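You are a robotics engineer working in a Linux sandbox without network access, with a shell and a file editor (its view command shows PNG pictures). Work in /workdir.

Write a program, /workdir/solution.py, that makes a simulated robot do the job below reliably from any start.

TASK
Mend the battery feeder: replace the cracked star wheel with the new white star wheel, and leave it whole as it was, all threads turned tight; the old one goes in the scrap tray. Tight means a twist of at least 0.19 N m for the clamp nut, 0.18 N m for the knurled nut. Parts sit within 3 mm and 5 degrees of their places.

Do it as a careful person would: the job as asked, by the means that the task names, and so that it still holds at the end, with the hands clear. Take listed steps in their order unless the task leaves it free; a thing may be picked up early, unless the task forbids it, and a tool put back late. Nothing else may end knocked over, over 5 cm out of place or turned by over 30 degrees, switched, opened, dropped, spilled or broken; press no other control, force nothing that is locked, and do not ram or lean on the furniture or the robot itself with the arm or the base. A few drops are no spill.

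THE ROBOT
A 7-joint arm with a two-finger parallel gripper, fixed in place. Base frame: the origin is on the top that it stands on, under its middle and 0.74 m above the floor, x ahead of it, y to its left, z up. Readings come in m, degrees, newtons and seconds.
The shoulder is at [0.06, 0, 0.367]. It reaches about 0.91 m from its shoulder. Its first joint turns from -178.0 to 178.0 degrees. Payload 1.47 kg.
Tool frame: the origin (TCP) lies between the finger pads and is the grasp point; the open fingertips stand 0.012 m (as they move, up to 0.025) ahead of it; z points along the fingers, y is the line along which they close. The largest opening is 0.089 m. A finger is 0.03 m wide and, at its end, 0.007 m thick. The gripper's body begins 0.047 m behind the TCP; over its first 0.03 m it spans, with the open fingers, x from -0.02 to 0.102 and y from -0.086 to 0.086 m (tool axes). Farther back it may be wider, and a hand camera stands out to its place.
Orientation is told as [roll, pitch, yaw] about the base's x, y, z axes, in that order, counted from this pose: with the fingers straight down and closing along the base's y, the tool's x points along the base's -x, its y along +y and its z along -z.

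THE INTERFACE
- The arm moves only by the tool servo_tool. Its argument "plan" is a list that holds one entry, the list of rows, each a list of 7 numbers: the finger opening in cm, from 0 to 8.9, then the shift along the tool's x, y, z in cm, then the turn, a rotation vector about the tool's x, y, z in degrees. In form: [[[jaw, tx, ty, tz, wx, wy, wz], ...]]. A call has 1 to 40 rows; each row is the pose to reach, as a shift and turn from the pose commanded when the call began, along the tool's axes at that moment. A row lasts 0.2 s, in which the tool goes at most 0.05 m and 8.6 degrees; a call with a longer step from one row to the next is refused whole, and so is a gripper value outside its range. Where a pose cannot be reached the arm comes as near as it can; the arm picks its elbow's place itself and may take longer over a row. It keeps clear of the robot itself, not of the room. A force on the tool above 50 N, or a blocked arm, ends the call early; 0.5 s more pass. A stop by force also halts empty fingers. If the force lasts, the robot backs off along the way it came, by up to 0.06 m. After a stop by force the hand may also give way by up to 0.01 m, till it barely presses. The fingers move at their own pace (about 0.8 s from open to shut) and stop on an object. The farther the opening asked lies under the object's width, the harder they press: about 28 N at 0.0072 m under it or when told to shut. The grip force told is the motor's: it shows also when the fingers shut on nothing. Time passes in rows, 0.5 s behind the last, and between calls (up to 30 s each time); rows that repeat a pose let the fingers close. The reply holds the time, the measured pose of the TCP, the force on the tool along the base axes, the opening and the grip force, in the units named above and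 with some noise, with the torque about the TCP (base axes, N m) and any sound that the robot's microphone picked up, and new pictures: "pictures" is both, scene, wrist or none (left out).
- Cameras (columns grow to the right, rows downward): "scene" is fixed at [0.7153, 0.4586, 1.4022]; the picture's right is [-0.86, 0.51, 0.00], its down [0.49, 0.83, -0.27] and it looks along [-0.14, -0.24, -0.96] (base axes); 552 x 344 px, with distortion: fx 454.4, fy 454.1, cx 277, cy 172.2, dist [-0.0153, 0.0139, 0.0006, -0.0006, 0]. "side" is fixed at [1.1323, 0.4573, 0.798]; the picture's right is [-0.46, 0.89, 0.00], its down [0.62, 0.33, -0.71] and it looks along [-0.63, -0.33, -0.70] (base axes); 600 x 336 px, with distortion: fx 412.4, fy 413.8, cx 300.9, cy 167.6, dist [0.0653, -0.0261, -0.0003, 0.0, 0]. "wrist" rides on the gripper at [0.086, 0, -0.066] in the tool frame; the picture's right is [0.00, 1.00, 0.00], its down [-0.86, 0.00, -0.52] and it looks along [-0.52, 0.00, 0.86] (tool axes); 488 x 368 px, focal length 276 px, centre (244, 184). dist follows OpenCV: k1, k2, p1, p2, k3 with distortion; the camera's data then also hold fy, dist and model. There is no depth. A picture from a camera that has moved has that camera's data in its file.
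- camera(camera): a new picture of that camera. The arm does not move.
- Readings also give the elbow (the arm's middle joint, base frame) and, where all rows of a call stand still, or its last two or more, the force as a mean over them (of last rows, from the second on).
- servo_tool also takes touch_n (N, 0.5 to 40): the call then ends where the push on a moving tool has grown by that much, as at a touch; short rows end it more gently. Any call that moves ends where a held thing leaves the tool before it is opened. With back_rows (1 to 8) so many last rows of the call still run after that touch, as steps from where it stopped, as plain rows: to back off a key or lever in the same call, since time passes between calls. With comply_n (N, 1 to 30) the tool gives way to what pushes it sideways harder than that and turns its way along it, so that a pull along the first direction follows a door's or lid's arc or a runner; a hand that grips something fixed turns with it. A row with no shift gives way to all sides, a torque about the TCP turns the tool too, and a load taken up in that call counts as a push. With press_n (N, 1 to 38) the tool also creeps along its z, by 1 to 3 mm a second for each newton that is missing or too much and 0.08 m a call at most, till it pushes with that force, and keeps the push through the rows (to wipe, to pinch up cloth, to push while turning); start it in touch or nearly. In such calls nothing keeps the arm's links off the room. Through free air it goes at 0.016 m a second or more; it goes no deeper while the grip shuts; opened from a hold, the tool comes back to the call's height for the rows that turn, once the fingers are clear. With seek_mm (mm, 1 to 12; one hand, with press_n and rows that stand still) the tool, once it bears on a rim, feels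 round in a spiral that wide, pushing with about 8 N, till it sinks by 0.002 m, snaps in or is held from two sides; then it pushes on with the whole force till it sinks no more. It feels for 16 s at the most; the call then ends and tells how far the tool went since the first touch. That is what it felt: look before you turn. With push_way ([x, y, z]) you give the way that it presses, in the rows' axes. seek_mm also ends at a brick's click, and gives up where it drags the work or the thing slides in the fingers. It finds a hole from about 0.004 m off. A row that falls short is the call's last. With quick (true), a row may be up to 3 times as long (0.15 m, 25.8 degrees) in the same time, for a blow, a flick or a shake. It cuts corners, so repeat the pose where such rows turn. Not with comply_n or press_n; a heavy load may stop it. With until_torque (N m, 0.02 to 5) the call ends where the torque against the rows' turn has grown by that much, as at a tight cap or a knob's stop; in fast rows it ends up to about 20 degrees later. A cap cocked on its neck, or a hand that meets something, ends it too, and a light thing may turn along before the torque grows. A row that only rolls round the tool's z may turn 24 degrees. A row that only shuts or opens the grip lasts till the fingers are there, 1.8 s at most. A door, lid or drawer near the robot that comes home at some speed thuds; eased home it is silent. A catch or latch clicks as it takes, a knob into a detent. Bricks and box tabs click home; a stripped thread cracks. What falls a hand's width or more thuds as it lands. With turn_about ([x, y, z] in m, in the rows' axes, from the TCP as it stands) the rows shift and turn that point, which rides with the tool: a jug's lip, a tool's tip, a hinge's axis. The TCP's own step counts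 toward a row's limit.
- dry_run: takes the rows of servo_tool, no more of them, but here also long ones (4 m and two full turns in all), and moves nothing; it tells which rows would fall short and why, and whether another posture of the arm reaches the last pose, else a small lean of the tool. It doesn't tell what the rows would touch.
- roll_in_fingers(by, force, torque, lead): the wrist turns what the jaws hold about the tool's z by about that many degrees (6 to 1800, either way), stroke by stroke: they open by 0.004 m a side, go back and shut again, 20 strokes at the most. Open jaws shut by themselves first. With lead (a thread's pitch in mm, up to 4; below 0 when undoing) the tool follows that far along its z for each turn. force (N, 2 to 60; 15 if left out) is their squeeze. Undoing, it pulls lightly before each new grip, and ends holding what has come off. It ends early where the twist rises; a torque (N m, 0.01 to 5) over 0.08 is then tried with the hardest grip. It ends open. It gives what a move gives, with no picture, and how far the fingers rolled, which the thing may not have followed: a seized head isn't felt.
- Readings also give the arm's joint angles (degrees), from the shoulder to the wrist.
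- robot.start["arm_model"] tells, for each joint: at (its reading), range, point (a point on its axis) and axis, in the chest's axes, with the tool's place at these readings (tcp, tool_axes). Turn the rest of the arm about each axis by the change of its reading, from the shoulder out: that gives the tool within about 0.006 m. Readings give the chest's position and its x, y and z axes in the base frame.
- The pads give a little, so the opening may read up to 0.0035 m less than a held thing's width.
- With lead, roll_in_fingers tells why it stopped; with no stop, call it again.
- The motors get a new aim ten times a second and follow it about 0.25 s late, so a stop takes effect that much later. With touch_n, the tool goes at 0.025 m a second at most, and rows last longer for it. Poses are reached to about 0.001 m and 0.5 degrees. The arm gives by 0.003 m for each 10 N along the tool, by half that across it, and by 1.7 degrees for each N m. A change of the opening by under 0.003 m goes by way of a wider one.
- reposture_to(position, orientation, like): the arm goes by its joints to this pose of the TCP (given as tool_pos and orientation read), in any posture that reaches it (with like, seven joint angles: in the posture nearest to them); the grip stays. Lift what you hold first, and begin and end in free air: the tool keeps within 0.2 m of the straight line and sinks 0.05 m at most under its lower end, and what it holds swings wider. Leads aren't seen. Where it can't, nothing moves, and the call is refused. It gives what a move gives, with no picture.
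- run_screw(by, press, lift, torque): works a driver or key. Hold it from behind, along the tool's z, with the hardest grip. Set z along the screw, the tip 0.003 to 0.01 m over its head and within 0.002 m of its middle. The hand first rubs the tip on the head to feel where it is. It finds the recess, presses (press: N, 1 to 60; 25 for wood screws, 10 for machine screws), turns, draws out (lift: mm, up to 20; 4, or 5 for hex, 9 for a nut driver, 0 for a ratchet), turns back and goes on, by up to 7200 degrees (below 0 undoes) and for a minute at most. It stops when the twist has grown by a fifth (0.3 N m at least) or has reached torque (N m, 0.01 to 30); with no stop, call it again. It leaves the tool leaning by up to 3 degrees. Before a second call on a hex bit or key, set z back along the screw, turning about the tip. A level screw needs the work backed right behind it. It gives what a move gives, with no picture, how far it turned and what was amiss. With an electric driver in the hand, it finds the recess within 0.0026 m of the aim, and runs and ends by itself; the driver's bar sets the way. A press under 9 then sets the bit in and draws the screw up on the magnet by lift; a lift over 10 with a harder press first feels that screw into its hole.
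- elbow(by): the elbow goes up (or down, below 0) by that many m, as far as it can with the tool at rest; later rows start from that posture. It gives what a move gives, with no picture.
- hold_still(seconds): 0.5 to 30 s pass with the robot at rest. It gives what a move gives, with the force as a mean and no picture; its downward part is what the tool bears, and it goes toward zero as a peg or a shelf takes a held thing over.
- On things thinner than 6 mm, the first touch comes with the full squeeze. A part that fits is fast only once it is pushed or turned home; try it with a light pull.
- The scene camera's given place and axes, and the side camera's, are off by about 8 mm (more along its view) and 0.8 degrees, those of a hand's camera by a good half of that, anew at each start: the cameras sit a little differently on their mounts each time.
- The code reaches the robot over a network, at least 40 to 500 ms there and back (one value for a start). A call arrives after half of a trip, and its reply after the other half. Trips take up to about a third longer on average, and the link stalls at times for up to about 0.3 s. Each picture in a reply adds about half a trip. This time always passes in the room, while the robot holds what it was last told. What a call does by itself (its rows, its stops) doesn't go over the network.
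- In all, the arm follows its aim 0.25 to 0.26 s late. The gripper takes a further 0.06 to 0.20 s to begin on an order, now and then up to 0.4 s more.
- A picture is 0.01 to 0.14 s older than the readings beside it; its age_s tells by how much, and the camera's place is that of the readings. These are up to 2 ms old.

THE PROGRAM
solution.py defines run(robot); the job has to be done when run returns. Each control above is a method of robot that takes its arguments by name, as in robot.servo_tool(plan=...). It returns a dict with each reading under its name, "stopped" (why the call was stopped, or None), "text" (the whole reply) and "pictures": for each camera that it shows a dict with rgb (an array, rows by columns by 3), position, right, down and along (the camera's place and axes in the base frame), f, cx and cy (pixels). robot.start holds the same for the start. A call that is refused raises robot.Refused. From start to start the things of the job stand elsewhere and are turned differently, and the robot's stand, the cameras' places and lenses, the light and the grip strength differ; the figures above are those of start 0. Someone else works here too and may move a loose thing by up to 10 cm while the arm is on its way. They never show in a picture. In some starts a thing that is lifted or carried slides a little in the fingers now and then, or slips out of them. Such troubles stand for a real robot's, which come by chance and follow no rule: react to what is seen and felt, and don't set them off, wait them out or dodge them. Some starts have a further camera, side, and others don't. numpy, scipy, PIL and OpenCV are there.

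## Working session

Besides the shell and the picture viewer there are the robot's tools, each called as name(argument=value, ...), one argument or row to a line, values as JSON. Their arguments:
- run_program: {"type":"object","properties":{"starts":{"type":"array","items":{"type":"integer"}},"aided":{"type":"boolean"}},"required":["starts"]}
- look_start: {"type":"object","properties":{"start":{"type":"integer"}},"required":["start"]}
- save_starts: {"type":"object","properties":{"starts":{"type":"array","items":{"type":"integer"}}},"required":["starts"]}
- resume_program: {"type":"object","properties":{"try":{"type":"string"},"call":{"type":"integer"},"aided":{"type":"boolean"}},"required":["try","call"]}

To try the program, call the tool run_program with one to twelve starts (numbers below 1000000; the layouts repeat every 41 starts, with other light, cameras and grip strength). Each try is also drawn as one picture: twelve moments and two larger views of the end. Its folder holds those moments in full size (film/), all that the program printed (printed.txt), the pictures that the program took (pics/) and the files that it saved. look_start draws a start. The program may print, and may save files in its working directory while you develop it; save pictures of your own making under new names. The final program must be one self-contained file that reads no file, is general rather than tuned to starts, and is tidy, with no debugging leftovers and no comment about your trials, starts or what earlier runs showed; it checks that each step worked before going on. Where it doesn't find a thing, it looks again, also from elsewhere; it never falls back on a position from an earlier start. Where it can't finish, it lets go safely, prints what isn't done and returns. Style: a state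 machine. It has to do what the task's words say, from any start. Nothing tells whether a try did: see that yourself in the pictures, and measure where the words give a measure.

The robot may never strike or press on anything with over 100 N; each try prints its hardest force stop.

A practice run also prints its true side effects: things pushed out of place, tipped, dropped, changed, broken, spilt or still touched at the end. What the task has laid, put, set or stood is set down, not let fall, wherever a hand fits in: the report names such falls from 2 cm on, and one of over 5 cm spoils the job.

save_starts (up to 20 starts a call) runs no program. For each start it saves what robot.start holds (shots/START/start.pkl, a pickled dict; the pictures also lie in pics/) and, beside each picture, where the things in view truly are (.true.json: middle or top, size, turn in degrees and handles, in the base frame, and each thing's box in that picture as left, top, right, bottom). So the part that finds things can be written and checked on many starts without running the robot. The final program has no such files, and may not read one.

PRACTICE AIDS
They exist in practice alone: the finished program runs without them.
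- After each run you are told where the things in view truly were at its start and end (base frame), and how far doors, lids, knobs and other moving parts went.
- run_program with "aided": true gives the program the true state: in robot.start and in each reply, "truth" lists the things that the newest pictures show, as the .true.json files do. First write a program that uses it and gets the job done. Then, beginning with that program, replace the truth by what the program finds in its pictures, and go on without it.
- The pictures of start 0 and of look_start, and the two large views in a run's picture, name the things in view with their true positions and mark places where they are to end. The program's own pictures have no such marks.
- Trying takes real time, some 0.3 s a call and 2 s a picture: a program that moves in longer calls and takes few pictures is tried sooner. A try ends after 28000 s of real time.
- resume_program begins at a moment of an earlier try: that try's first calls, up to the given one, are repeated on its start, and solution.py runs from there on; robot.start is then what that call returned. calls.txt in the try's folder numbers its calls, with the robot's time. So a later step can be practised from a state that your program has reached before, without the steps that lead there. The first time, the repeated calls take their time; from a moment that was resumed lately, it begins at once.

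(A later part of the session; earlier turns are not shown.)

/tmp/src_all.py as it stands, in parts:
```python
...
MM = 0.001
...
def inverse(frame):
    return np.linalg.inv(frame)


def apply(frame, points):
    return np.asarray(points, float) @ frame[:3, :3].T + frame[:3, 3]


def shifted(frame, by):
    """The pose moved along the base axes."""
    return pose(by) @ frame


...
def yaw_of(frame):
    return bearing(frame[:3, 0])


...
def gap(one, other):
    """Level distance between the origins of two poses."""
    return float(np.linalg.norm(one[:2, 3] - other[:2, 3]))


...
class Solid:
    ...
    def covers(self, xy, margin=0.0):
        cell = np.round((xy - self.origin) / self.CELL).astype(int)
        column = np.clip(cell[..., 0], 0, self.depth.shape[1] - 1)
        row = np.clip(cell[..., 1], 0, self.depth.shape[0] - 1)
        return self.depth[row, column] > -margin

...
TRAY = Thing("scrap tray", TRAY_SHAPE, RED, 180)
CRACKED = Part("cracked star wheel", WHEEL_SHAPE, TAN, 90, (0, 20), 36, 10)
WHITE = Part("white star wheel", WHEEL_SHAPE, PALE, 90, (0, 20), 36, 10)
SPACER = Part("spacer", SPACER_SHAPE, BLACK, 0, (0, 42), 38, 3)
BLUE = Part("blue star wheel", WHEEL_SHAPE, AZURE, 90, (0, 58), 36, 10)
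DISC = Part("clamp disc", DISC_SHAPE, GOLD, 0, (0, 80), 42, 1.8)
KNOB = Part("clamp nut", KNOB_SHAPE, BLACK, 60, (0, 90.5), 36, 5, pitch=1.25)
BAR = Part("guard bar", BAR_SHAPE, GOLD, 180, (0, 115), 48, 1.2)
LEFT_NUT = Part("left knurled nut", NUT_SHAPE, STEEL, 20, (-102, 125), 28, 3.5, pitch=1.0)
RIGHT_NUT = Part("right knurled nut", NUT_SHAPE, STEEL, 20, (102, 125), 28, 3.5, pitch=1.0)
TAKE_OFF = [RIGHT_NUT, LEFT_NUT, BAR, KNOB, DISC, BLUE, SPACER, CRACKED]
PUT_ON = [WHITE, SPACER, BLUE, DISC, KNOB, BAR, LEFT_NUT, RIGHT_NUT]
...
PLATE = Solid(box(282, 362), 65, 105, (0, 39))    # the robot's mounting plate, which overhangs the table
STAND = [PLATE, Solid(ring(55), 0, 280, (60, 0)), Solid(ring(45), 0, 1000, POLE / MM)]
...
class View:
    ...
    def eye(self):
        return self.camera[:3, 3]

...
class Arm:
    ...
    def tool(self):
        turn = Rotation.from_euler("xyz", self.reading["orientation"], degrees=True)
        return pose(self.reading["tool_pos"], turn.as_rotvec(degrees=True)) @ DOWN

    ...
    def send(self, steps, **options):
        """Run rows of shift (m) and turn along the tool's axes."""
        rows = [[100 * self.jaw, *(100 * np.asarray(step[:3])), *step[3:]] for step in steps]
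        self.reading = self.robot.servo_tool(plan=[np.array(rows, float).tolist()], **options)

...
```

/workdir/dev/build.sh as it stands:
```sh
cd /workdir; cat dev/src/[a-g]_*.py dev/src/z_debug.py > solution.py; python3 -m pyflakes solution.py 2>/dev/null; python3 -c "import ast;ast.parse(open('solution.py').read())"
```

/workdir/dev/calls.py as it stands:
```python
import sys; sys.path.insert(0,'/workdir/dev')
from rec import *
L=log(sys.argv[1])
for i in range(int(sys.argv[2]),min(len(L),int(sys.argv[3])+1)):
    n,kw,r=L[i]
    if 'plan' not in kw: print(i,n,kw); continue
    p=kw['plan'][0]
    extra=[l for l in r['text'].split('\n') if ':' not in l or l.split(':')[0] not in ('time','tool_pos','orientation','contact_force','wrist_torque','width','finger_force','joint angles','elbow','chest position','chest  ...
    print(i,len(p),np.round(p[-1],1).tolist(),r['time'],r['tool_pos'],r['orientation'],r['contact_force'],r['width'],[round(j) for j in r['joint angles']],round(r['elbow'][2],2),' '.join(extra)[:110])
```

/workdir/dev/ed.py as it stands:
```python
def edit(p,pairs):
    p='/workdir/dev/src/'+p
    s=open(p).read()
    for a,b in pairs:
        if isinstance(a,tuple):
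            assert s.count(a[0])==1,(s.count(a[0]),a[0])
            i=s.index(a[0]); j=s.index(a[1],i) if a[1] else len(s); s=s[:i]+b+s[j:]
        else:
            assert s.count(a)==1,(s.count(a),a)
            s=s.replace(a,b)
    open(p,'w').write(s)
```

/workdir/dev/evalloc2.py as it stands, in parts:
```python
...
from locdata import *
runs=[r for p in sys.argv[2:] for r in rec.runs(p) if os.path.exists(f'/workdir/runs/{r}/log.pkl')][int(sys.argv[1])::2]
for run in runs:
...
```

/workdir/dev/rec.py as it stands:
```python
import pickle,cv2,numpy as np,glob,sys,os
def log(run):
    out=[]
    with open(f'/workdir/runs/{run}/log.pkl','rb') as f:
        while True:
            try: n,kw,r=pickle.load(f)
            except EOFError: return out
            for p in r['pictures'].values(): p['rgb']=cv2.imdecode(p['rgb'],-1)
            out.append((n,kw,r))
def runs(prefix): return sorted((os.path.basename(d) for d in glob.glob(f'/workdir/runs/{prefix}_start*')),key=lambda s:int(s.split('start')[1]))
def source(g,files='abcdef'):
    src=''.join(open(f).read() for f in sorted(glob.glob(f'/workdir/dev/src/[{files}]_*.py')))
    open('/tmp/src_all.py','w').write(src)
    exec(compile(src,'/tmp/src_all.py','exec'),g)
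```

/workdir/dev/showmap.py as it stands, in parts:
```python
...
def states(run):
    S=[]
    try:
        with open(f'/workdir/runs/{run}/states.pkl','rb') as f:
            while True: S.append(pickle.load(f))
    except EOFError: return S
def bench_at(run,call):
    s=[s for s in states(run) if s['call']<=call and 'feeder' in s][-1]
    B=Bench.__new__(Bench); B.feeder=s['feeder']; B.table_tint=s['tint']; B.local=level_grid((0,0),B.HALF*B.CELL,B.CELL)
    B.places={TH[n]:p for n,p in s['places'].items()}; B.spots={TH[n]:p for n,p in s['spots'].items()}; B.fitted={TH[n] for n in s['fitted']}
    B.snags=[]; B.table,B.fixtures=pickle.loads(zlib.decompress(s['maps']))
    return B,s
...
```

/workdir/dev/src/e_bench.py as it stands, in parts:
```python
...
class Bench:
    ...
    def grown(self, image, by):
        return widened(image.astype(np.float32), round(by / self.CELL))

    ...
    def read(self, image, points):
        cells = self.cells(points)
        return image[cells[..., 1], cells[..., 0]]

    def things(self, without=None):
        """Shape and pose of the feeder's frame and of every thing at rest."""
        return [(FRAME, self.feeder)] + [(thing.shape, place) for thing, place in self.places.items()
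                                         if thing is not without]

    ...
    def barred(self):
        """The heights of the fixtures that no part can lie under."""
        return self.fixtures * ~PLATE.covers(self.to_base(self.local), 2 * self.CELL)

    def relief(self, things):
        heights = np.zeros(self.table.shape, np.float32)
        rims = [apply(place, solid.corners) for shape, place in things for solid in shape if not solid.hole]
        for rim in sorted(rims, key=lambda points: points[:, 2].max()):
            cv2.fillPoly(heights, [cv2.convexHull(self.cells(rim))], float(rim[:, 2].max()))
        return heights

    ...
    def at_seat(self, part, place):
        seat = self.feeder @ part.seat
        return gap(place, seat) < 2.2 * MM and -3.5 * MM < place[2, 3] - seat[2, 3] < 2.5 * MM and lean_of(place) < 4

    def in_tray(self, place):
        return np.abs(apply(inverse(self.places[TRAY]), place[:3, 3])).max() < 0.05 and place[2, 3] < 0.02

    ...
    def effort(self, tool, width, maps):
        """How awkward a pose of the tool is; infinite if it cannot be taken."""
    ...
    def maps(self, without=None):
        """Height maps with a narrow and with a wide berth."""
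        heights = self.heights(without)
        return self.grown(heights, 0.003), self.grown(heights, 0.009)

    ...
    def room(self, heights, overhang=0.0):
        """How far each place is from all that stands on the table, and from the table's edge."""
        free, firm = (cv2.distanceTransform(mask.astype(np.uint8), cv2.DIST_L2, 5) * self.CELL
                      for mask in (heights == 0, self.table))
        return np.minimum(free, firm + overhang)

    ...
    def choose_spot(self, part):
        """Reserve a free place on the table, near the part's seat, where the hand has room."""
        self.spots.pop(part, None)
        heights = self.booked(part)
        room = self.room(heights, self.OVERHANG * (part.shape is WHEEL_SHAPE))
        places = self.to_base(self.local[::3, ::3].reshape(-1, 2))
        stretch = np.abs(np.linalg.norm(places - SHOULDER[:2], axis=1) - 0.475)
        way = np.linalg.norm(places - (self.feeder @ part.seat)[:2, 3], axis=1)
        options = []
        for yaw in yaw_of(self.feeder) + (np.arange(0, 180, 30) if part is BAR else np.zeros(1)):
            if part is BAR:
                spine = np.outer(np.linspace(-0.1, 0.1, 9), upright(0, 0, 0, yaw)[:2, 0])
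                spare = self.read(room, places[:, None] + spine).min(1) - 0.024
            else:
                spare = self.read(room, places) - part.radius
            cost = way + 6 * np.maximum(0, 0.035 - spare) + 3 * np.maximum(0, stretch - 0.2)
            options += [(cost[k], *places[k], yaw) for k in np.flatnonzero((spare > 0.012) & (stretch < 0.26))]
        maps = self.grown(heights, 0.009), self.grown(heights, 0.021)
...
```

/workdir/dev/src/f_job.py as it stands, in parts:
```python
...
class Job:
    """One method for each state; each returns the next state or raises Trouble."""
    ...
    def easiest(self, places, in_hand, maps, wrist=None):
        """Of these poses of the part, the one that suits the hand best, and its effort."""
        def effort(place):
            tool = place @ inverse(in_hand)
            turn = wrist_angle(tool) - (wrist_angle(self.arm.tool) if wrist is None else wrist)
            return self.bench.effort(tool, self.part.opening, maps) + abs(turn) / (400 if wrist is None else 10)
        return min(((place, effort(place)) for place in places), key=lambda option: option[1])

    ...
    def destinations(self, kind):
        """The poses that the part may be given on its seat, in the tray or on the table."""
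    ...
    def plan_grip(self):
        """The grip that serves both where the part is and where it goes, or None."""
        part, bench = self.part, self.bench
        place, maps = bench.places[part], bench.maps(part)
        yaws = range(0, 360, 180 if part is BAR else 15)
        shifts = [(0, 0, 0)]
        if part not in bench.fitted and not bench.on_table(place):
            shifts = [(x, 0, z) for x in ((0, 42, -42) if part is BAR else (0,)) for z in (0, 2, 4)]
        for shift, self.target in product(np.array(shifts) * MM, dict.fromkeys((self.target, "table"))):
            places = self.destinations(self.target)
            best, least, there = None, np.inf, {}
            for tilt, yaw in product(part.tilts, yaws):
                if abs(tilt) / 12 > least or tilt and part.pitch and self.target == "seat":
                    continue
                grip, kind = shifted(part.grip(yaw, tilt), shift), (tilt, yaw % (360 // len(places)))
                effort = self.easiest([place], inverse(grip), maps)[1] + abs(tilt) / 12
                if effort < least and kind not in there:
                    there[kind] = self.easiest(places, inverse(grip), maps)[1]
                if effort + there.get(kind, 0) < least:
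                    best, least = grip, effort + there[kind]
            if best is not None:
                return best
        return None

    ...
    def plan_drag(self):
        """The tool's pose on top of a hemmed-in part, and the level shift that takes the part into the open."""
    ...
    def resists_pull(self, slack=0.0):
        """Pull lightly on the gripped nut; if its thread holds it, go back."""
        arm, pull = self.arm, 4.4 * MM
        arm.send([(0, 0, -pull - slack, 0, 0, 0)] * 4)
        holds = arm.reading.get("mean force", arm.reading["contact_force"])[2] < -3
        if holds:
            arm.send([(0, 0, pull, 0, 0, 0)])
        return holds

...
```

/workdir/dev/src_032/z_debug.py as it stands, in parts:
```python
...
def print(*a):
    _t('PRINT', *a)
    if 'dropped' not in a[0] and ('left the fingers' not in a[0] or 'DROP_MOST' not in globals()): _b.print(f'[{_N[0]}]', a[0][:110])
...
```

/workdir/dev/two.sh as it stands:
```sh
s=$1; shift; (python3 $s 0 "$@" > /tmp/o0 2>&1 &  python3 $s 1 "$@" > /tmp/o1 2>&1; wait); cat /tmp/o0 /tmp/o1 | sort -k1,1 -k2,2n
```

```bash
cd /workdir; python3 - <<'E'
import sys; sys.path.insert(0,'/workdir/dev')
from ed import edit
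edit('f_job.py',[
("""        arm, pull = self.arm, 4.4 * MM
        arm.send([(0, 0, -pull - slack, 0, 0, 0)] * 4)
        holds = arm.reading.get("mean force", arm.reading["contact_force"])[2] < -3
""","""        arm, pull, z = self.arm, 4.4 * MM, self.arm.tool[2, 3]
        arm.send([(0, 0, -pull - slack, 0, 0, 0)] * 4)
        holds = arm.tool[2, 3] < z + 1.2 * MM or arm.reading.get("mean force", arm.reading["contact_force"])[2] < -3
"""),
("""            return self.bench.effort(tool, self.part.opening, maps) + abs(turn) / (400 if wrist is None else 10)
""","""            cost = abs(turn) / (400 if wrist is None else 10) + 2.0 * self.bench.turned_round(self.part, place)
            return cost + self.bench.effort(tool, self.part.opening, maps)
"""),
("(tilt, yaw % (360 // len(places)))","(tilt, yaw if len(places) <= 4 else 0)"),
])
edit('e_bench.py',[
("""    def in_tray(self, place):""",'''    def turned_round(self, part, place):
        """Whether the bar or the blue wheel would sit on its seat another way round than it did."""
        return part in (BAR, BLUE) and self.at_seat(part, place) and abs(yaw_of(inverse(self.feeder) @ place)) > 45

    def in_tray(self, place):''')])
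E
cat > dev/evalplan2.py <<'E'
# plan the whole job on the real maps of earlier runs; then move parts at random
import sys; sys.path.insert(0,'/workdir/dev')
from locdata import *
runs=[r for p in sys.argv[3:] for r in rec.runs(p) if os.path.exists(f'/workdir/runs/{r}/log.pkl')][int(sys.argv[1])::2]
for run in runs:
    rng=np.random.default_rng(1)
    s=[s for s in states(run) if 'feeder' in s][0]; B,_=bench_at(run,s['call']); L=rec.log(run)
    B.fixtures=np.maximum(np.where(np.isclose(B.fixtures,0.11),0,B.fixtures),B.relief([(STAND,np.eye(4))])).astype(np.float32)
    if WHITE not in B.places or TRAY not in B.places: print('skip',run); continue
    J=Job(type('R',(),{'start':L[s['call']][2]})); J.bench=B; B.spots={}
    for part in (BLUE, BAR, DISC, KNOB, SPACER, RIGHT_NUT, LEFT_NUT): B.choose_spot(part)
    out=[]; ways=[round(gap(p,B.feeder@q.seat)*1000) for q,p in B.spots.items()]
    for part,target in [(p,'tray' if p is CRACKED else 'table') for p in TAKE_OFF]+[(p,'seat') for p in PUT_ON]:
        J.part=part
        if target=='seat' and part is not WHITE:
            home=B.places[part]; solid=B.grown(np.maximum(B.relief(B.things(part)),B.barred()),0.003); n=0; spots=dict(B.spots)
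            for k in range(200):
                if n>=int(sys.argv[2]): break
                a=rng.uniform(0,2*np.pi); P=shifted(home,rng.uniform(0.05,0.085)*np.array([np.cos(a),np.sin(a),0])); body=apply(P,part.hull)
                if B.read(solid,body).max()>0 or not (B.read(B.table,body)|PLATE.covers(body[:,:2],0.03)).all(): continue
                B.places[part]=P; J.target='seat'; B.spots[part]=P; n+=1
                try:
                    g=J.plan_grip()
                    if g is None: J.plan_drag(); o='DRAG'
                    else: o='ok' if J.target=='seat' and B.effort(P@g,part.opening,B.maps(part))<2 and abs(g[2,0])<0.23 else 'hard' if J.target=='seat' else 'via'
                except Trouble: o='FAIL'
                print('move',o,part.name.replace(' ','_'),run)
            B.places[part]=home; B.spots=spots
        J.target=target
        g=J.plan_grip(); tilt=np.degrees(np.arcsin(g[2,0]))
        e0=B.effort(B.places[part]@g,part.opening,B.maps(part))
        pl,e=J.easiest(J.destinations(J.target),inverse(g),B.maps(part)); B.places[part]=pl
        if target=='seat': B.fitted.add(part); B.spots.pop(part,None)
        else: B.fitted.discard(part)
        if (abs(tilt)>1 and part is not BAR) or J.target!=target or max(e,e0)>2 or B.turned_round(part,pl): out.append(f'{part.name[:7]}>{J.target} t{tilt:.0f} e{e0:.1f}/{e:.1f} {"TURNED" if B.turned_round(part,pl) else ""}')
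    print('plan',run,ways,out,flush=True)
E
time sh dev/two.sh dev/evalplan2.py 12 024 032 > /tmp/mv.txt; grep -v '^move' /tmp/mv.txt; grep '^move' /tmp/mv.txt | cut -d' ' -f2 | sort | uniq -c;  grep '^move [DF]' /tmp/mv.txt | cut -d' ' -f2,3 | sort | uniq -c
```

```text
plan 024_start63 [174, 141, 179, 176, 195, 150, 207] ['cracked>tray t32 e0.5/0.7 ']
plan 024_start64 [206, 176, 200, 185, 308, 216, 98] ['cracked>tray t22 e0.0/0.3 ']
plan 024_start66 [246, 141, 132, 153, 156, 100, 126] []
plan 024_start68 [248, 141, 132, 153, 156, 177, 126] ['cracked>tray t32 e1.0/0.7 ']
plan 024_start69 [174, 141, 179, 176, 198, 127, 96] ['cracked>tray t22 e0.0/0.3 ']
plan 024_start70 [176, 143, 166, 193, 185, 136, 205] ['cracked>tray t32 e0.5/1.8 ']
plan 024_start71 [165, 141, 179, 176, 193, 150, 96] ['cracked>tray t12 e0.0/0.3 ']
plan 024_start72 [168, 141, 163, 196, 208, 143, 187] ['cracked>tray t32 e0.9/0.9 ']
plan 024_start74 [174, 141, 179, 193, 198, 135, 207] ['cracked>tray t32 e0.9/0.9 ']
plan 024_start75 [168, 141, 162, 203, 215, 172, 126] ['cracked>tray t32 e0.9/1.0 ']
plan 024_start78 [174, 141, 179, 176, 193, 102, 96] []
plan 024_start80 [174, 141, 179, 176, 198, 92, 156] ['cracked>tray t-12 e0.1/0.3 ', 'white s>seat t32 e0.5/1.1 ']
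plan 032_start100 [191, 141, 143, 176, 198, 122, 148] ['cracked>tray t12 e0.0/0.3 ', 'white s>seat t-12 e0.1/0.3 ']
plan 032_start103 [234, 141, 136, 138, 176, 98, 130] ['cracked>tray t22 e0.8/0.9 ', 'white s>seat t-12 e0.0/0.3 ']
plan 032_start82 [171, 141, 149, 189, 198, 98, 156] ['cracked>tray t12 e0.1/0.3 ']
plan 032_start83 [165, 141, 179, 193, 201, 150, 207] ['cracked>tray t22 e0.2/1.6 ']
plan 032_start85 [236, 141, 138, 151, 154, 92, 96] ['cracked>tray t12 e0.0/1.2 ', 'white s>seat t-12 e0.8/0.3 ']
plan 032_start86 [174, 141, 179, 170, 193, 100, 207] ['cracked>tray t32 e0.9/1.0 ']
plan 032_start88 [174, 143, 179, 176, 203, 143, 207] ['cracked>tray t32 e0.5/1.8 ']
plan 032_start89 [174, 141, 179, 193, 201, 150, 207] ['cracked>tray t22 e0.2/1.6 ']
plan 032_start91 [195, 143, 141, 170, 193, 160, 261] ['cracked>tray t32 e0.5/1.8 ']
plan 032_start95 [165, 141, 179, 176, 193, 150, 207] ['cracked>tray t22 e0.0/0.5 ']
plan 032_start98 [174, 141, 179, 176, 195, 147, 210] ['cracked>tray t32 e0.7/1.2 ']
plan 032_start99 [183, 141, 141, 170, 201, 150, 81] ['cracked>tray t32 e0.9/0.9 ']
     76 DRAG
     12 FAIL
    105 hard
   1653 ok
     80 via
     11 DRAG clamp_disc
      6 DRAG clamp_nut
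     42 DRAG guard_bar
     13 DRAG left_knurled_nut
      2 DRAG right_knurled_nut
      2 DRAG spacer
      3 FAIL clamp_disc
      3 FAIL clamp_nut
      5 FAIL left_knurled_nut
      1 FAIL spacer
real	1m2.332s
user	1m59.337s
sys	0m0.411s
```

```bash
cd /workdir; cp dev/src/e_bench.py /tmp/e_bench.bak; python3 - <<'E'
import sys; sys.path.insert(0,'/workdir/dev')
from ed import edit
edit('e_bench.py',[
("""        way = np.linalg.norm(places - (self.feeder @ part.seat)[:2, 3], axis=1)
""","""        way = np.linalg.norm(places - (self.feeder @ part.seat)[:2, 3], axis=1)
        way += 1.5 * np.maximum(0, 0.11 - self.read(self.room(self.fixtures, 1.0), places))
""")])
E
time sh dev/two.sh dev/evalplan2.py 12 024 032 > /tmp/mv.txt; grep -v '^move' /tmp/mv.txt | cut -c1-120; grep '^move' /tmp/mv.txt | cut -d' ' -f2 | sort | uniq -c;  grep '^move [DF]' /tmp/mv.txt | cut -d' ' -f2,3 | sort | uniq -c
```

```text
plan 024_start63 [165, 141, 179, 176, 195, 150, 207] ['cracked>tray t32 e0.5/0.7 ']
plan 024_start64 [206, 176, 200, 285, 185, 138, 98] ['cracked>tray t22 e0.0/0.3 ']
plan 024_start66 [246, 141, 132, 153, 156, 100, 126] []
plan 024_start68 [248, 142, 133, 138, 172, 128, 196] ['cracked>tray t32 e1.0/0.7 ']
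plan 024_start69 [165, 141, 179, 176, 208, 104, 96] ['cracked>tray t22 e0.0/0.3 ']
plan 024_start70 [177, 143, 162, 193, 197, 160, 124] ['cracked>tray t32 e0.5/1.8 ']
plan 024_start71 [247, 141, 138, 151, 154, 132, 96] ['cracked>tray t12 e0.0/0.3 ']
plan 024_start72 [240, 141, 138, 151, 149, 127, 126] ['cracked>tray t32 e0.9/0.9 ']
plan 024_start74 [174, 141, 179, 193, 198, 135, 207] ['cracked>tray t32 e0.9/0.9 ']
plan 024_start75 [248, 142, 138, 151, 154, 132, 126] ['cracked>tray t32 e0.9/1.0 ']
plan 024_start78 [178, 141, 159, 193, 195, 125, 96] []
plan 024_start80 [178, 141, 159, 197, 198, 92, 156] ['cracked>tray t-12 e0.1/0.3 ', 'white s>seat t32 e0.5/1.1 ']
plan 032_start100 [191, 141, 143, 198, 213, 129, 148] ['cracked>tray t12 e0.0/0.3 ', 'white s>seat t-12 e0.1/0.3 ']
plan 032_start103 [234, 141, 136, 138, 178, 98, 96] ['cracked>tray t22 e0.8/0.9 ', 'white s>seat t-12 e0.0/0.3 ']
plan 032_start82 [233, 146, 136, 135, 178, 98, 102] ['cracked>tray t12 e0.1/0.3 ']
plan 032_start83 [228, 141, 138, 151, 149, 122, 126] ['cracked>tray t22 e0.2/1.6 ']
plan 032_start85 [236, 141, 129, 151, 154, 92, 96] ['cracked>tray t12 e0.0/1.2 ', 'white s>seat t-12 e0.8/0.3 ']
plan 032_start86 [228, 141, 138, 151, 154, 122, 126] ['cracked>tray t32 e0.9/1.0 ']
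plan 032_start88 [177, 143, 162, 197, 203, 180, 124] ['cracked>tray t32 e0.5/1.8 ']
plan 032_start89 [174, 141, 179, 193, 201, 150, 207] ['cracked>tray t22 e0.2/1.6 ']
plan 032_start91 [195, 143, 141, 170, 193, 160, 261] ['cracked>tray t32 e0.5/1.8 ']
plan 032_start95 [165, 141, 179, 176, 193, 150, 83] ['cracked>tray t22 e0.0/0.5 ']
plan 032_start98 [174, 141, 179, 176, 195, 147, 210] ['cracked>tray t32 e0.7/1.2 ']
plan 032_start99 [210, 149, 136, 178, 135, 104, 196] ['cracked>tray t32 e0.9/0.9 ']
     74 DRAG
      8 FAIL
     80 hard
   1726 ok
    103 via
      7 DRAG clamp_disc
      4 DRAG clamp_nut
     43 DRAG guard_bar
     15 DRAG left_knurled_nut
      5 DRAG spacer
      3 FAIL clamp_disc
      1 FAIL clamp_nut
      1 FAIL right_knurled_nut
      3 FAIL spacer
real	1m1.260s
user	1m58.096s
sys	0m0.474s
```

```bash
cd /workdir; cp /tmp/e_bench.bak dev/src/e_bench.py; sh dev/build.sh; python3 -c "
import solution; print('ok')"; sh dev/two.sh dev/evalplan.py | awk 'length>14' | cut -c1-140
```

```text
ok
0 1.0 ['cracked>tray t12 e0.1/0.3']
1 1.1 ['cracked>tray t22 e0.2/1.7']
10 1.1 ['cracked>tray t12 e0.1/0.4']
12 1.2 ['cracked>tray t32 e0.4/0.7']
13 4.2 ['clamp n>table t-12 e0.1/1.0', 'cracked>tray t22 e0.0/0.4', 'clamp n>seat t0 e2.5/0.2']
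14 1.2 ['cracked>tray t32 e0.4/0.7']
15 1.1 ['cracked>tray t22 e0.4/1.1']
16 1.4 ['cracked>tray t32 e0.7/1.1']
17 1.4 ['cracked>tray t32 e0.9/1.0']
18 1.1 ['cracked>tray t12 e0.0/0.1', 'white s>seat t-12 e0.1/0.2']
2 1.0 ['cracked>tray t32 e0.4/0.8']
20 1.0 ['white s>seat t-22 e0.1/0.3']
21 1.3 ['cracked>tray t22 e0.8/0.9', 'white s>seat t-12 e0.0/0.3']
22 1.2 ['cracked>tray t32 e0.4/0.8']
23 1.1 ['cracked>tray t22 e0.0/0.2']
24 1.2 ['cracked>tray t32 e1.0/0.4']
26 1.2 ['cracked>tray t22 e0.0/0.4', 'white s>seat t-12 e2.1/0.5']
27 2.0 ['cracked>tray t32 e1.0/0.7']
28 1.1 ['cracked>tray t22 e0.0/0.3']
29 1.5 ['clamp d>table t12 e0.0/0.4', 'cracked>tray t32 e0.5/1.6', 'clamp d>seat t12 e0.2/0.2']
3 1.1 ['cracked>tray t22 e0.1/0.4', 'white s>seat t-12 e0.7/0.4']
30 1.2 ['cracked>tray t12 e0.0/0.4']
31 1.7 ['cracked>tray t32 e0.9/0.9']
32 1.1 ['white s>seat t-12 e2.0/0.3']
33 1.3 ['cracked>tray t32 e0.9/0.9', 'white s>seat t0 e2.2/0.1']
34 1.8 ['cracked>tray t32 e0.9/1.0']
35 2.0 ['cracked>tray t12 e0.0/0.2', 'white s>seat t12 e2.7/0.6']
36 1.3 ['white s>seat t32 e1.0/1.1']
38 1.2 ['cracked>tray t32 e0.5/1.8', 'white s>seat t-12 e0.5/0.3']
39 1.2 ['white s>seat t32 e0.5/1.1']
4 1.0 ['cracked>tray t32 e0.9/0.8']
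5 1.1 ['white s>seat t22 e0.5/0.9']
6 1.3 ['cracked>tray t32 e0.5/1.7']
7 1.1 ['cracked>tray t22 e0.2/1.7']
8 1.2 ['cracked>tray t32 e0.5/1.6']
9 1.9 ['cracked>tray t32 e0.5/1.8']
```

run_program(
  starts=[100,91,95,99,108,111,114,115,117,118,120,136],
)

```text
start 100: the program ran to its end; ended at 1079 s after 496 calls; force stops 0; side effects: none; picture: runs/033_start100/film.png
truly, at the start (base frame, m): star wheel middle [-0.005, 0.293, 0.011], turned -41.0 degrees; star wheel middle [0.191, 0.446, 0.069], turned -135.0 degrees; clamp disc middle [0.191, 0.446, 0.085], turned -135.0 degrees; guard bar middle [0.191, 0.446, 0.12], turned -135.0 degrees; clamp nut middle [0.191, 0.446, 0.102], turned -135.0 degrees; knurled nut middle [0.263, 0.518, 0.134], turned -135.0 degrees; knurled nut middle [0.119, 0.373, 0.134], turned -135.0 degrees; cracked star wheel middle [0.191, 0.446, 0.031], turned -135.0 degrees; scrap tray top [0.452, 0.594, 0.004], turned -135.0 degrees; leaflet middle [0.41, 0.168, 0.133], turned -146.0 degrees
truly, at the end (base frame, m): star wheel middle [0.191, 0.446, 0.031], turned -45.0 degrees; star wheel middle [0.191, 0.446, 0.069], turned -135.0 degrees; clamp disc middle [0.191, 0.446, 0.085], turned -134.0 degrees; guard bar middle [0.191, 0.446, 0.12], turned -135.0 degrees; clamp nut middle [0.191, 0.446, 0.102], turned -179.0 degrees; knurled nut middle [0.263, 0.518, 0.134], turned 141.0 degrees; knurled nut middle [0.119, 0.373, 0.134], turned 135.0 degrees; cracked star wheel middle [0.454, 0.594, 0.015], turned -152.0 degrees; scrap tray top [0.452, 0.594, 0.004], turned -135.0 degrees; scrap tray middle [0.452, 0.594, 0.018], turned -135.0 degrees; leaflet middle [0.41, 0.168, 0.133], turned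 -146.0 degrees
[496] The feeder is mended and the cracked star wheel is in the scrap tray.

start 91: the program ran to its end; ended at 1041 s after 502 calls; force stops 0; side effects: none; picture: runs/033_start91/film.png
truly, at the start (base frame, m): star wheel middle [0.053, 0.387, 0.011], turned -15.0 degrees; star wheel middle [0.191, 0.587, 0.069], turned -135.0 degrees; clamp disc middle [0.191, 0.587, 0.085], turned -135.0 degrees; guard bar middle [0.191, 0.587, 0.12], turned -135.0 degrees; clamp nut middle [0.191, 0.587, 0.102], turned -135.0 degrees; knurled nut middle [0.263, 0.659, 0.134], turned -135.0 degrees; knurled nut middle [0.119, 0.515, 0.134], turned -135.0 degrees; cracked star wheel middle [0.191, 0.587, 0.031], turned -135.0 degrees; scrap tray top [0.452, 0.736, 0.004], turned -135.0 degrees; leaflet middle [0.385, 0.298, 0.133], turned -146.0 degrees
truly, at the end (base frame, m): star wheel middle [0.191, 0.587, 0.031], turned -45.0 degrees; star wheel middle [0.191, 0.587, 0.069], turned -135.0 degrees; clamp disc middle [0.191, 0.588, 0.085], turned -119.0 degrees; guard bar middle [0.191, 0.587, 0.12], turned -135.0 degrees; clamp nut middle [0.191, 0.587, 0.102], turned 180.0 degrees; knurled nut middle [0.263, 0.659, 0.134], turned 146.0 degrees; knurled nut middle [0.119, 0.515, 0.134], turned 112.0 degrees; cracked star wheel middle [0.448, 0.73, 0.015], turned -165.0 degrees; scrap tray top [0.452, 0.736, 0.004], turned -135.0 degrees; leaflet middle [0.385, 0.298, 0.133], turned -146.0 degrees; scrap tray middle [0.452, 0.736, 0.018], turned -135.0 degrees
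[502] The feeder is mended and the cracked star wheel is in the scrap tray.

start 95: the program ran to its end; ended at 980 s after 517 calls; force stops 0; side effects: none; picture: runs/033_start95/film.png
truly, at the start (base frame, m): star wheel middle [0.076, 0.319, 0.011], turned -130.0 degrees; star wheel middle [0.191, 0.516, 0.069], turned -135.0 degrees; clamp disc middle [0.191, 0.516, 0.085], turned -135.0 degrees; guard bar middle [0.191, 0.516, 0.12], turned -135.0 degrees; knurled nut middle [0.263, 0.588, 0.134], turned -135.0 degrees; knurled nut middle [0.119, 0.444, 0.134], turned -135.0 degrees; cracked star wheel middle [0.191, 0.516, 0.031], turned -135.0 degrees; scrap tray top [0.453, 0.665, 0.004], turned -135.0 degrees
truly, at the end (base frame, m): star wheel middle [0.191, 0.516, 0.031], turned -135.0 degrees; star wheel middle [0.191, 0.516, 0.069], turned -135.0 degrees; clamp disc middle [0.192, 0.516, 0.085], turned -134.0 degrees; guard bar middle [0.191, 0.517, 0.12], turned -135.0 degrees; knurled nut middle [0.263, 0.588, 0.134], turned 178.0 degrees; knurled nut middle [0.119, 0.444, 0.134], turned 134.0 degrees; cracked star wheel middle [0.453, 0.666, 0.015], turned -152.0 degrees; scrap tray top [0.453, 0.665, 0.004], turned -135.0 degrees; scrap tray middle [0.453, 0.665, 0.018], turned -135.0 degrees; leaflet middle [0.441, 0.262, 0.133], turned -136.0 degrees
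[201] Trouble: the spacer has left the fingers.
[247] Trouble: the white star wheel has left the fingers.
[517] The feeder is mended and the cracked star wheel is in the scrap tray.

start 99: the program ran to its end; ended at 1020 s after 522 calls; force stops 0; side effects: none; picture: runs/033_start99/film.png
truly, at the start (base frame, m): star wheel middle [0.08, 0.376, 0.011], turned -126.0 degrees; star wheel middle [0.262, 0.516, 0.069], turned -135.0 degrees; clamp disc middle [0.262, 0.516, 0.085], turned -135.0 degrees; guard bar middle [0.262, 0.516, 0.12], turned -135.0 degrees; knurled nut middle [0.334, 0.588, 0.134], turned -135.0 degrees; knurled nut middle [0.19, 0.444, 0.134], turned -135.0 degrees; cracked star wheel middle [0.262, 0.516, 0.031], turned -135.0 degrees; scrap tray top [0.523, 0.665, 0.004], turned -135.0 degrees; leaflet middle [0.415, 0.247, 0.133], turned -147.0 degrees
truly, at the end (base frame, m): star wheel middle [0.262, 0.517, 0.031], turned -135.0 degrees; star wheel middle [0.262, 0.516, 0.069], turned -135.0 degrees; clamp disc middle [0.262, 0.516, 0.085], turned -126.0 degrees; guard bar middle [0.262, 0.517, 0.12], turned -135.0 degrees; knurled nut middle [0.334, 0.588, 0.134], turned 51.0 degrees; knurled nut middle [0.19, 0.444, 0.134], turned 133.0 degrees; cracked star wheel middle [0.526, 0.665, 0.015], turned -15.0 degrees; scrap tray top [0.523, 0.665, 0.004], turned -135.0 degrees; scrap tray middle [0.523, 0.665, 0.018], turned -135.0 degrees; leaflet middle [0.415, 0.247, 0.133], turned -147.0 degrees
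[309] Trouble: the fingers did not get the clamp disc.
[522] The feeder is mended and the cracked star wheel is in the scrap tray.

start 108: the program ran to its end; ended at 902 s after 486 calls; force stops 0; side effects: none; picture: runs/033_start108/film.png
truly, at the start (base frame, m): star wheel middle [0.254, -0.09, 0.011], turned 160.0 degrees; star wheel middle [0.552, -0.155, 0.069], turned 135.0 degrees; clamp disc middle [0.552, -0.155, 0.085], turned 135.0 degrees; guard bar middle [0.552, -0.155, 0.12], turned 135.0 degrees; clamp nut middle [0.552, -0.155, 0.102], turned 135.0 degrees; knurled nut middle [0.624, -0.228, 0.134], turned 135.0 degrees; knurled nut middle [0.479, -0.083, 0.134], turned 135.0 degrees; cracked star wheel middle [0.552, -0.155, 0.031], turned 135.0 degrees; scrap tray top [0.7, -0.417, 0.004], turned 135.0 degrees; leaflet middle [0.326, -0.459, 0.133], turned 137.0 degrees
truly, at the end (base frame, m): star wheel middle [0.552, -0.156, 0.031], turned -135.0 degrees; star wheel middle [0.552, -0.156, 0.069], turned 135.0 degrees; clamp disc middle [0.552, -0.156, 0.085], turned 137.0 degrees; guard bar middle [0.552, -0.156, 0.12], turned 135.0 degrees; knurled nut middle [0.624, -0.228, 0.134], turned 56.0 degrees; knurled nut middle [0.479, -0.083, 0.134], turned 30.0 degrees; cracked star wheel middle [0.7, -0.419, 0.015], turned 120.0 degrees; scrap tray top [0.7, -0.417, 0.004], turned 135.0 degrees; scrap tray middle [0.7, -0.417, 0.018], turned 135.0 degrees; leaflet middle [0.326, -0.459, 0.133], turned 137.0 degrees
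[486] The feeder is mended and the cracked star wheel is in the scrap tray.

start 111: the program ran to its end; ended at 1124 s after 508 calls; force stops 0; side effects: none; picture: runs/033_start111/film.png
truly, at the start (base frame, m): star wheel middle [0.049, 0.355, 0.011], turned -114.0 degrees; star wheel middle [0.191, 0.587, 0.069], turned -135.0 degrees; clamp disc middle [0.191, 0.587, 0.085], turned -135.0 degrees; guard bar middle [0.191, 0.587, 0.12], turned -135.0 degrees; clamp nut middle [0.191, 0.587, 0.102], turned -135.0 degrees; knurled nut middle [0.263, 0.659, 0.134], turned -135.0 degrees; knurled nut middle [0.119, 0.515, 0.134], turned -135.0 degrees; cracked star wheel middle [0.191, 0.587, 0.031], turned -135.0 degrees; scrap tray top [0.452, 0.736, 0.004], turned -135.0 degrees
truly, at the end (base frame, m): star wheel middle [0.191, 0.587, 0.031], turned -135.0 degrees; star wheel middle [0.191, 0.587, 0.069], turned -135.0 degrees; clamp disc middle [0.19, 0.587, 0.085], turned -136.0 degrees; guard bar middle [0.191, 0.588, 0.12], turned -135.0 degrees; clamp nut middle [0.191, 0.587, 0.102], turned -29.0 degrees; knurled nut middle [0.263, 0.659, 0.134], turned 176.0 degrees; knurled nut middle [0.119, 0.515, 0.134], turned -21.0 degrees; cracked star wheel middle [0.449, 0.731, 0.015], turned -165.0 degrees; scrap tray top [0.452, 0.736, 0.004], turned -135.0 degrees; leaflet middle [0.409, 0.298, 0.133], turned -145.0 degrees; scrap tray middle [0.452, 0.736, 0.018], turned -135.0 degrees
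[508] The feeder is mended and the cracked star wheel is in the scrap tray.

start 114: the program ran to its end; ended at 963 s after 505 calls; force stops 0; side effects: none; picture: runs/033_start114/film.png
truly, at the start (base frame, m): star wheel middle [0.248, 0.117, 0.011], turned -120.0 degrees; star wheel middle [0.45, 0.28, 0.069], turned 180.0 degrees; clamp disc middle [0.45, 0.28, 0.085], turned 180.0 degrees; guard bar middle [0.45, 0.28, 0.12], turned 180.0 degrees; knurled nut middle [0.552, 0.28, 0.134], turned 180.0 degrees; knurled nut middle [0.348, 0.28, 0.134], turned 180.0 degrees; cracked star wheel middle [0.45, 0.28, 0.031], turned 180.0 degrees; scrap tray top [0.74, 0.2, 0.004], turned 180.0 degrees
truly, at the end (base frame, m): star wheel middle [0.45, 0.28, 0.031], turned -90.0 degrees; star wheel middle [0.45, 0.28, 0.069], turned 180.0 degrees; clamp disc middle [0.451, 0.28, 0.085], turned 180.0 degrees; guard bar middle [0.451, 0.28, 0.12], turned 180.0 degrees; knurled nut middle [0.552, 0.28, 0.134], turned 94.0 degrees; knurled nut middle [0.348, 0.28, 0.134], turned 121.0 degrees; cracked star wheel middle [0.742, 0.198, 0.015], turned 180.0 degrees; scrap tray top [0.74, 0.2, 0.004], turned 180.0 degrees; scrap tray middle [0.74, 0.2, 0.018], turned 180.0 degrees; leaflet middle [0.422, -0.105, 0.133], turned 180.0 degrees
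[505] The feeder is mended and the cracked star wheel is in the scrap tray.

start 115: the program ran to its end; ended at 1082 s after 487 calls; force stops 0; side effects: none; picture: runs/033_start115/film.png
truly, at the start (base frame, m): star wheel middle [0.249, 0.27, 0.011], turned -52.0 degrees; star wheel middle [0.261, 0.516, 0.069], turned -135.0 degrees; clamp disc middle [0.261, 0.516, 0.085], turned -135.0 degrees; guard bar middle [0.261, 0.516, 0.12], turned -135.0 degrees; knurled nut middle [0.334, 0.588, 0.134], turned -135.0 degrees; knurled nut middle [0.189, 0.444, 0.134], turned -135.0 degrees; cracked star wheel middle [0.261, 0.516, 0.031], turned -135.0 degrees; scrap tray top [0.523, 0.665, 0.004], turned -135.0 degrees
truly, at the end (base frame, m): star wheel middle [0.262, 0.516, 0.031], turned -45.0 degrees; star wheel middle [0.262, 0.516, 0.069], turned -135.0 degrees; clamp disc middle [0.262, 0.517, 0.085], turned -135.0 degrees; guard bar middle [0.262, 0.517, 0.12], turned -135.0 degrees; clamp nut middle [0.261, 0.516, 0.102], turned 165.0 degrees; knurled nut middle [0.334, 0.588, 0.134], turned 140.0 degrees; knurled nut middle [0.189, 0.444, 0.134], turned 149.0 degrees; cracked star wheel middle [0.524, 0.666, 0.015], turned -15.0 degrees; scrap tray top [0.523, 0.665, 0.004], turned -135.0 degrees; scrap tray middle [0.523, 0.665, 0.018], turned -135.0 degrees; leaflet middle [0.48, 0.202, 0.133], turned -137.0 degrees
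[487] The feeder is mended and the cracked star wheel is in the scrap tray.

start 117: the program ran to its end; ended at 1119 s after 512 calls; force stops 0; side effects: none; picture: runs/033_start117/film.png
truly, at the start (base frame, m): star wheel middle [0.174, 0.26, 0.011], turned -111.0 degrees; star wheel middle [0.155, 0.481, 0.069], turned -135.0 degrees; clamp disc middle [0.155, 0.481, 0.085], turned -135.0 degrees; guard bar middle [0.155, 0.481, 0.12], turned -135.0 degrees; knurled nut middle [0.227, 0.553, 0.134], turned -135.0 degrees; knurled nut middle [0.083, 0.409, 0.134], turned -135.0 degrees; cracked star wheel middle [0.155, 0.481, 0.031], turned -135.0 degrees; scrap tray top [0.417, 0.629, 0.004], turned -135.0 degrees; leaflet middle [0.368, 0.174, 0.133], turned -136.0 degrees
truly, at the end (base frame, m): star wheel middle [0.155, 0.481, 0.031], turned -135.0 degrees; star wheel middle [0.155, 0.481, 0.069], turned 45.0 degrees; clamp disc middle [0.156, 0.481, 0.085], turned -139.0 degrees; guard bar middle [0.155, 0.481, 0.12], turned -135.0 degrees; knurled nut middle [0.227, 0.553, 0.134], turned 149.0 degrees; knurled nut middle [0.083, 0.409, 0.134], turned 147.0 degrees; cracked star wheel middle [0.418, 0.63, 0.015], turned -150.0 degrees; scrap tray top [0.417, 0.629, 0.004], turned -135.0 degrees; scrap tray middle [0.417, 0.629, 0.018], turned -135.0 degrees; leaflet middle [0.368, 0.174, 0.133], turned -136.0 degrees
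[290] Trouble: the fingers did not get the blue star wheel.
[512] The feeder is mended and the cracked star wheel is in the scrap tray.

start 118: the program ran to its end; ended at 956 s after 509 calls; force stops 0; side effects: none; picture: runs/033_start118/film.png
truly, at the start (base frame, m): star wheel middle [0.534, -0.662, 0.011], turned -19.0 degrees; star wheel middle [0.332, -0.446, 0.069], turned -45.0 degrees; clamp disc middle [0.332, -0.446, 0.085], turned -45.0 degrees; guard bar middle [0.332, -0.446, 0.12], turned -45.0 degrees; knurled nut middle [0.26, -0.373, 0.134], turned -45.0 degrees; knurled nut middle [0.404, -0.518, 0.134], turned -45.0 degrees; cracked star wheel middle [0.332, -0.446, 0.031], turned -45.0 degrees; scrap tray top [0.184, -0.184, 0.004], turned -45.0 degrees; leaflet middle [0.659, -0.3, 0.133], turned -41.0 degrees; scrap tray middle [0.184, -0.184, 0.018], turned -45.0 degrees
truly, at the end (base frame, m): star wheel middle [0.332, -0.446, 0.031], turned -135.0 degrees; star wheel middle [0.332, -0.445, 0.069], turned -45.0 degrees; clamp disc middle [0.333, -0.446, 0.085], turned -45.0 degrees; guard bar middle [0.333, -0.446, 0.12], turned -45.0 degrees; knurled nut middle [0.26, -0.373, 0.134], turned -134.0 degrees; knurled nut middle [0.404, -0.518, 0.134], turned -151.0 degrees; cracked star wheel middle [0.19, -0.192, 0.015], turned -15.0 degrees; scrap tray top [0.184, -0.184, 0.004], turned -45.0 degrees; scrap tray middle [0.184, -0.184, 0.018], turned -45.0 degrees
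[220] Trouble: the cracked star wheel has left the fingers.
[509] The feeder is mended and the cracked star wheel is in the scrap tray.

start 120: the program ran to its end; ended at 1124 s after 599 calls; force stops 0; side effects: none; picture: runs/033_start120/film.png
truly, at the start (base frame, m): star wheel middle [0.23, 0.382, 0.011], turned -154.0 degrees; star wheel middle [0.191, 0.587, 0.069], turned -135.0 degrees; clamp disc middle [0.191, 0.587, 0.085], turned -135.0 degrees; guard bar middle [0.191, 0.587, 0.12], turned -135.0 degrees; knurled nut middle [0.263, 0.659, 0.134], turned -135.0 degrees; knurled nut middle [0.119, 0.515, 0.134], turned -135.0 degrees; cracked star wheel middle [0.191, 0.587, 0.031], turned -135.0 degrees; scrap tray top [0.453, 0.735, 0.004], turned -135.0 degrees; leaflet middle [0.433, 0.294, 0.133], turned -135.0 degrees
truly, at the end (base frame, m): star wheel middle [0.191, 0.587, 0.031], turned -135.0 degrees; star wheel middle [0.191, 0.587, 0.069], turned -135.0 degrees; clamp disc middle [0.191, 0.587, 0.085], turned -135.0 degrees; guard bar middle [0.191, 0.587, 0.12], turned -135.0 degrees; clamp nut middle [0.191, 0.587, 0.102], turned -12.0 degrees; knurled nut middle [0.263, 0.659, 0.134], turned 133.0 degrees; knurled nut middle [0.119, 0.515, 0.134], turned 25.0 degrees; cracked star wheel middle [0.451, 0.728, 0.015], turned -165.0 degrees; scrap tray top [0.453, 0.735, 0.004], turned -135.0 degrees; leaflet middle [0.433, 0.294, 0.133], turned -135.0 degrees; scrap tray middle [0.453, 0.735, 0.018], turned -135.0 degrees
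[347] Trouble: the clamp nut has not caught its thread.
[379] Trouble: the clamp nut has not caught its thread.
[521] Trouble: the fingers did not get the right knurled nut.
[599] The feeder is mended and the cracked star wheel is in the scrap tray.

start 136: the program ran to its end; ended at 1180 s after 546 calls; force stops 0; side effects: none; picture: runs/033_start136/film.png
truly, at the start (base frame, m): star wheel middle [0.076, 0.319, 0.011], turned -130.0 degrees; star wheel middle [0.191, 0.516, 0.069], turned -135.0 degrees; clamp disc middle [0.191, 0.516, 0.085], turned -135.0 degrees; guard bar middle [0.191, 0.516, 0.12], turned -135.0 degrees; knurled nut middle [0.263, 0.588, 0.134], turned -135.0 degrees; knurled nut middle [0.119, 0.444, 0.134], turned -135.0 degrees; cracked star wheel middle [0.191, 0.516, 0.031], turned -135.0 degrees; scrap tray top [0.453, 0.665, 0.004], turned -135.0 degrees; leaflet middle [0.441, 0.262, 0.133], turned -136.0 degrees
truly, at the end (base frame, m): star wheel middle [0.191, 0.516, 0.031], turned -135.0 degrees; star wheel middle [0.191, 0.517, 0.069], turned -135.0 degrees; clamp disc middle [0.191, 0.517, 0.085], turned -140.0 degrees; guard bar middle [0.191, 0.517, 0.12], turned 45.0 degrees; knurled nut middle [0.263, 0.588, 0.134], turned -179.0 degrees; knurled nut middle [0.119, 0.444, 0.134], turned 132.0 degrees; cracked star wheel middle [0.454, 0.666, 0.015], turned -150.0 degrees; scrap tray top [0.453, 0.665, 0.004], turned -135.0 degrees; scrap tray middle [0.453, 0.665, 0.018], turned -135.0 degrees; leaflet middle [0.441, 0.262, 0.133], turned -136.0 degrees
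[395] Trouble: the guard bar does not show on its seat.
[546] The feeder is mended and the cracked star wheel is in the scrap tray.
```

```bash
cd /workdir; sed -n '/^\[32[0-9] /,/^\[41[0-9] /p' runs/033_start120/trace.txt | cut -c1-170 | head -50; python3 dev/calls.py 033_start120 343 348 | cut -c1-200;  python3 dev/calls.py 033_start120 375 380 | cut -c1-200
```

```text
[322 606s]   feel_down foot 80.0 aim 76.0 F [-1.0, -3.0, 5.6]
[326 611s]   seated clamp disc [0.1, -0.6, -0.1] y-0.0 l0.0 sup 0.93
[326 611s] PICK_UP clamp nut seat
[330 617s]   spot clamp nut [107.9, 411.2, 0.0] y52.3 l0.0 sup 0.93
[336 626s] FIT clamp nut seat
[340 634s]   held clamp nut [-0.1, -0.5, 1.5] y0.5 l0.6 in hand [0.3, 0.3, 27.4] y-60.2 l179.4 sup 0.91
[340 634s]   feeder_in [-0.0, 0.0, 0.0] y0.0 l0.0 sup 0.91
[344 638s]   feel_down foot 100.3 aim 90.5 F [-0.1, 0.0, 0.2]
[344 638s] START_THREAD clamp nut seat
[347 649s]   resists_pull False
[347 649s] PRINT Trouble: the clamp nut has not caught its thread.
[347 649s] RECOVER clamp nut seat
[348 650s] PUT_DOWN clamp nut table
[354 658s]   held clamp nut [1.7, -0.6, -0.8] y-0.5 l4.7 in hand [1.7, -0.8, 28.2] y-59.7 l174.9 sup 0.91
[356 663s]   feel_down foot 0.5 aim -6.0 F [-0.1, 0.0, 1.5]
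[359 667s]   spot clamp nut [106.8, 411.7, 0.0] y6.3 l0.0 sup 0.92
[359 667s] PICK_UP clamp nut seat
[361 669s]   spot clamp nut [107.0, 411.9, 0.0] y6.3 l0.0 sup 0.91
[368 679s] FIT clamp nut seat
[372 688s]   held clamp nut [0.1, -0.8, 1.6] y0.3 l0.6 in hand [-0.3, 0.3, 27.5] y-60.0 l179.2 sup 0.93
[372 688s]   feeder_in [-0.0, 0.1, 0.0] y0.0 l0.0 sup 0.92
[376 693s]   feel_down foot 99.7 aim 90.5 F [-1.5, -1.3, -0.5]
[376 693s] START_THREAD clamp nut seat
[379 703s]   resists_pull False
[379 703s] PRINT Trouble: the clamp nut has not caught its thread.
[379 703s] RECOVER clamp nut seat
[380 704s] PUT_DOWN clamp nut table
[385 712s]   held clamp nut [0.9, -0.5, -0.6] y-0.0 l3.5 in hand [0.6, -0.2, 28.1] y-60.0 l175.9 sup 0.93
[387 717s]   feel_down foot 0.8 aim -6.0 F [0.2, -0.5, 0.7]
[390 720s]   spot clamp nut [108.1, 413.2, 0.0] y6.1 l0.0 sup 0.92
[390 720s] PICK_UP clamp nut seat
[392 723s]   spot clamp nut [108.1, 413.6, 0.0] y6.1 l0.0 sup 0.91
[399 732s] FIT clamp nut seat
[403 742s]   held clamp nut [-0.2, -0.4, 1.0] y0.3 l0.6 in hand [0.3, 0.3, 28.4] y-60.1 l179.5 sup 0.92
[403 742s]   feeder_in [-0.0, 0.2, 0.0] y0.0 l0.0 sup 0.94
[408 747s]   feel_down foot 98.6 aim 90.5 F [0.1, -1.1, -0.3]
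[408 747s] START_THREAD clamp nut seat
[412 758s]   resists_pull True
343 2 [0.0, -0.0, 0.0, -0.0, -0.2, -0.1, 0.0] 637.5 [0.1917, 0.5875, 0.1287] [0.6, -0.6, 45.1] [-1.0, -0.5, -1.6] 0.0364 [78, 39, 0, 96, 1, 44, -148] 0.56 
344 5 [0.0, 0.0, -0.0, 1.1, 0.0, -0.0, 0.0] 638.5 [0.1916, 0.5873, 0.1277] [0.6, -0.7, 45.1] [-0.1, 0.0, 0.2] 0.0364 [78, 39, 0, 96, 0, 44, -148] 0.56 stopped in row 2: the force on the tool changed b
345 1 [0.0, 0.0, 0.0, 0.2, 0.0, 0.0, 0.0] 639.4 [0.1916, 0.5875, 0.1277] [0.5, -0.6, 45.1] [-1.2, -4.5, 2.6] 0.0364 [78, 39, 0, 96, 0, 44, -148] 0.56 
346 37 [0.0, 0.0, 0.0, 0.1, 0.0, 0.0, 300.0] 647.4 [0.191, 0.5876, 0.1273] [0.1, -0.9, 105.5] [-1.9, -5.7, 5.9] 0.0364 [117, 55, -52, 93, 50, 58, 123] 0.51 
347 4 [0.0, 0.0, 0.0, -0.6, 0.0, 0.0, 0.0] 648.9 [0.1916, 0.5879, 0.1316] [-0.1, -0.9, 105.5] [-0.6, 0.2, -1.0] 0.0364 [118, 55, -54, 92, 51, 59, 123] 0.51 
348 3 [0.0, -0.0, -0.0, -0.5, -0.0, 0.0, 0.0] 650.1 [0.1917, 0.5885, 0.1366] [-0.1, -0.9, 105.5] [-0.6, -1.0, 0.3] 0.0364 [118, 55, -54, 92, 51, 59, 123] 0.51 
375 2 [0.0, -0.1, -0.0, -0.1, -0.2, 0.2, -0.0] 691.5 [0.1908, 0.5868, 0.1284] [-0.3, -0.3, 45.5] [-1.6, -2.4, -0.9] 0.0365 [79, 39, -2, 95, 1, 45, -148] 0.56 
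376 5 [0.0, 0.0, 0.0, 1.0, -0.0, -0.0, -0.0] 692.7 [0.1906, 0.5869, 0.1272] [-0.3, -0.5, 45.5] [-1.5, -1.3, -0.5] 0.0365 [79, 39, -2, 96, 1, 45, -148] 0.56 stopped in row 3: the force on the tool chan
377 1 [0.0, 0.0, 0.0, 0.2, 0.0, 0.0, 0.0] 693.5 [0.1906, 0.587, 0.1272] [-0.4, -0.5, 45.5] [-1.2, -6.0, 3.8] 0.0365 [79, 39, -2, 95, 0, 45, -148] 0.56 
378 37 [0.0, 0.0, 0.0, 0.1, 0.0, 0.0, 300.0] 701.5 [0.1911, 0.587, 0.1272] [-0.2, 0.0, 105.4] [-3.8, -7.0, 6.7] 0.0365 [118, 56, -54, 92, 51, 60, 123] 0.51 
379 4 [0.0, 0.0, 0.0, -0.6, 0.0, 0.0, 0.0] 703.0 [0.1925, 0.5875, 0.1304] [-0.4, 0.0, 105.3] [-0.4, -0.6, -0.8] 0.0365 [118, 56, -54, 92, 51, 60, 124] 0.51 
380 2 [0.0, 0.0, -0.0, -0.5, 0.0, -0.0, -0.0] 704.0 [0.1922, 0.5875, 0.1354] [-0.4, 0.0, 105.3] [-0.3, -0.1, -0.6] 0.0365 [119, 56, -55, 92, 50, 60, 124] 0.51 
```

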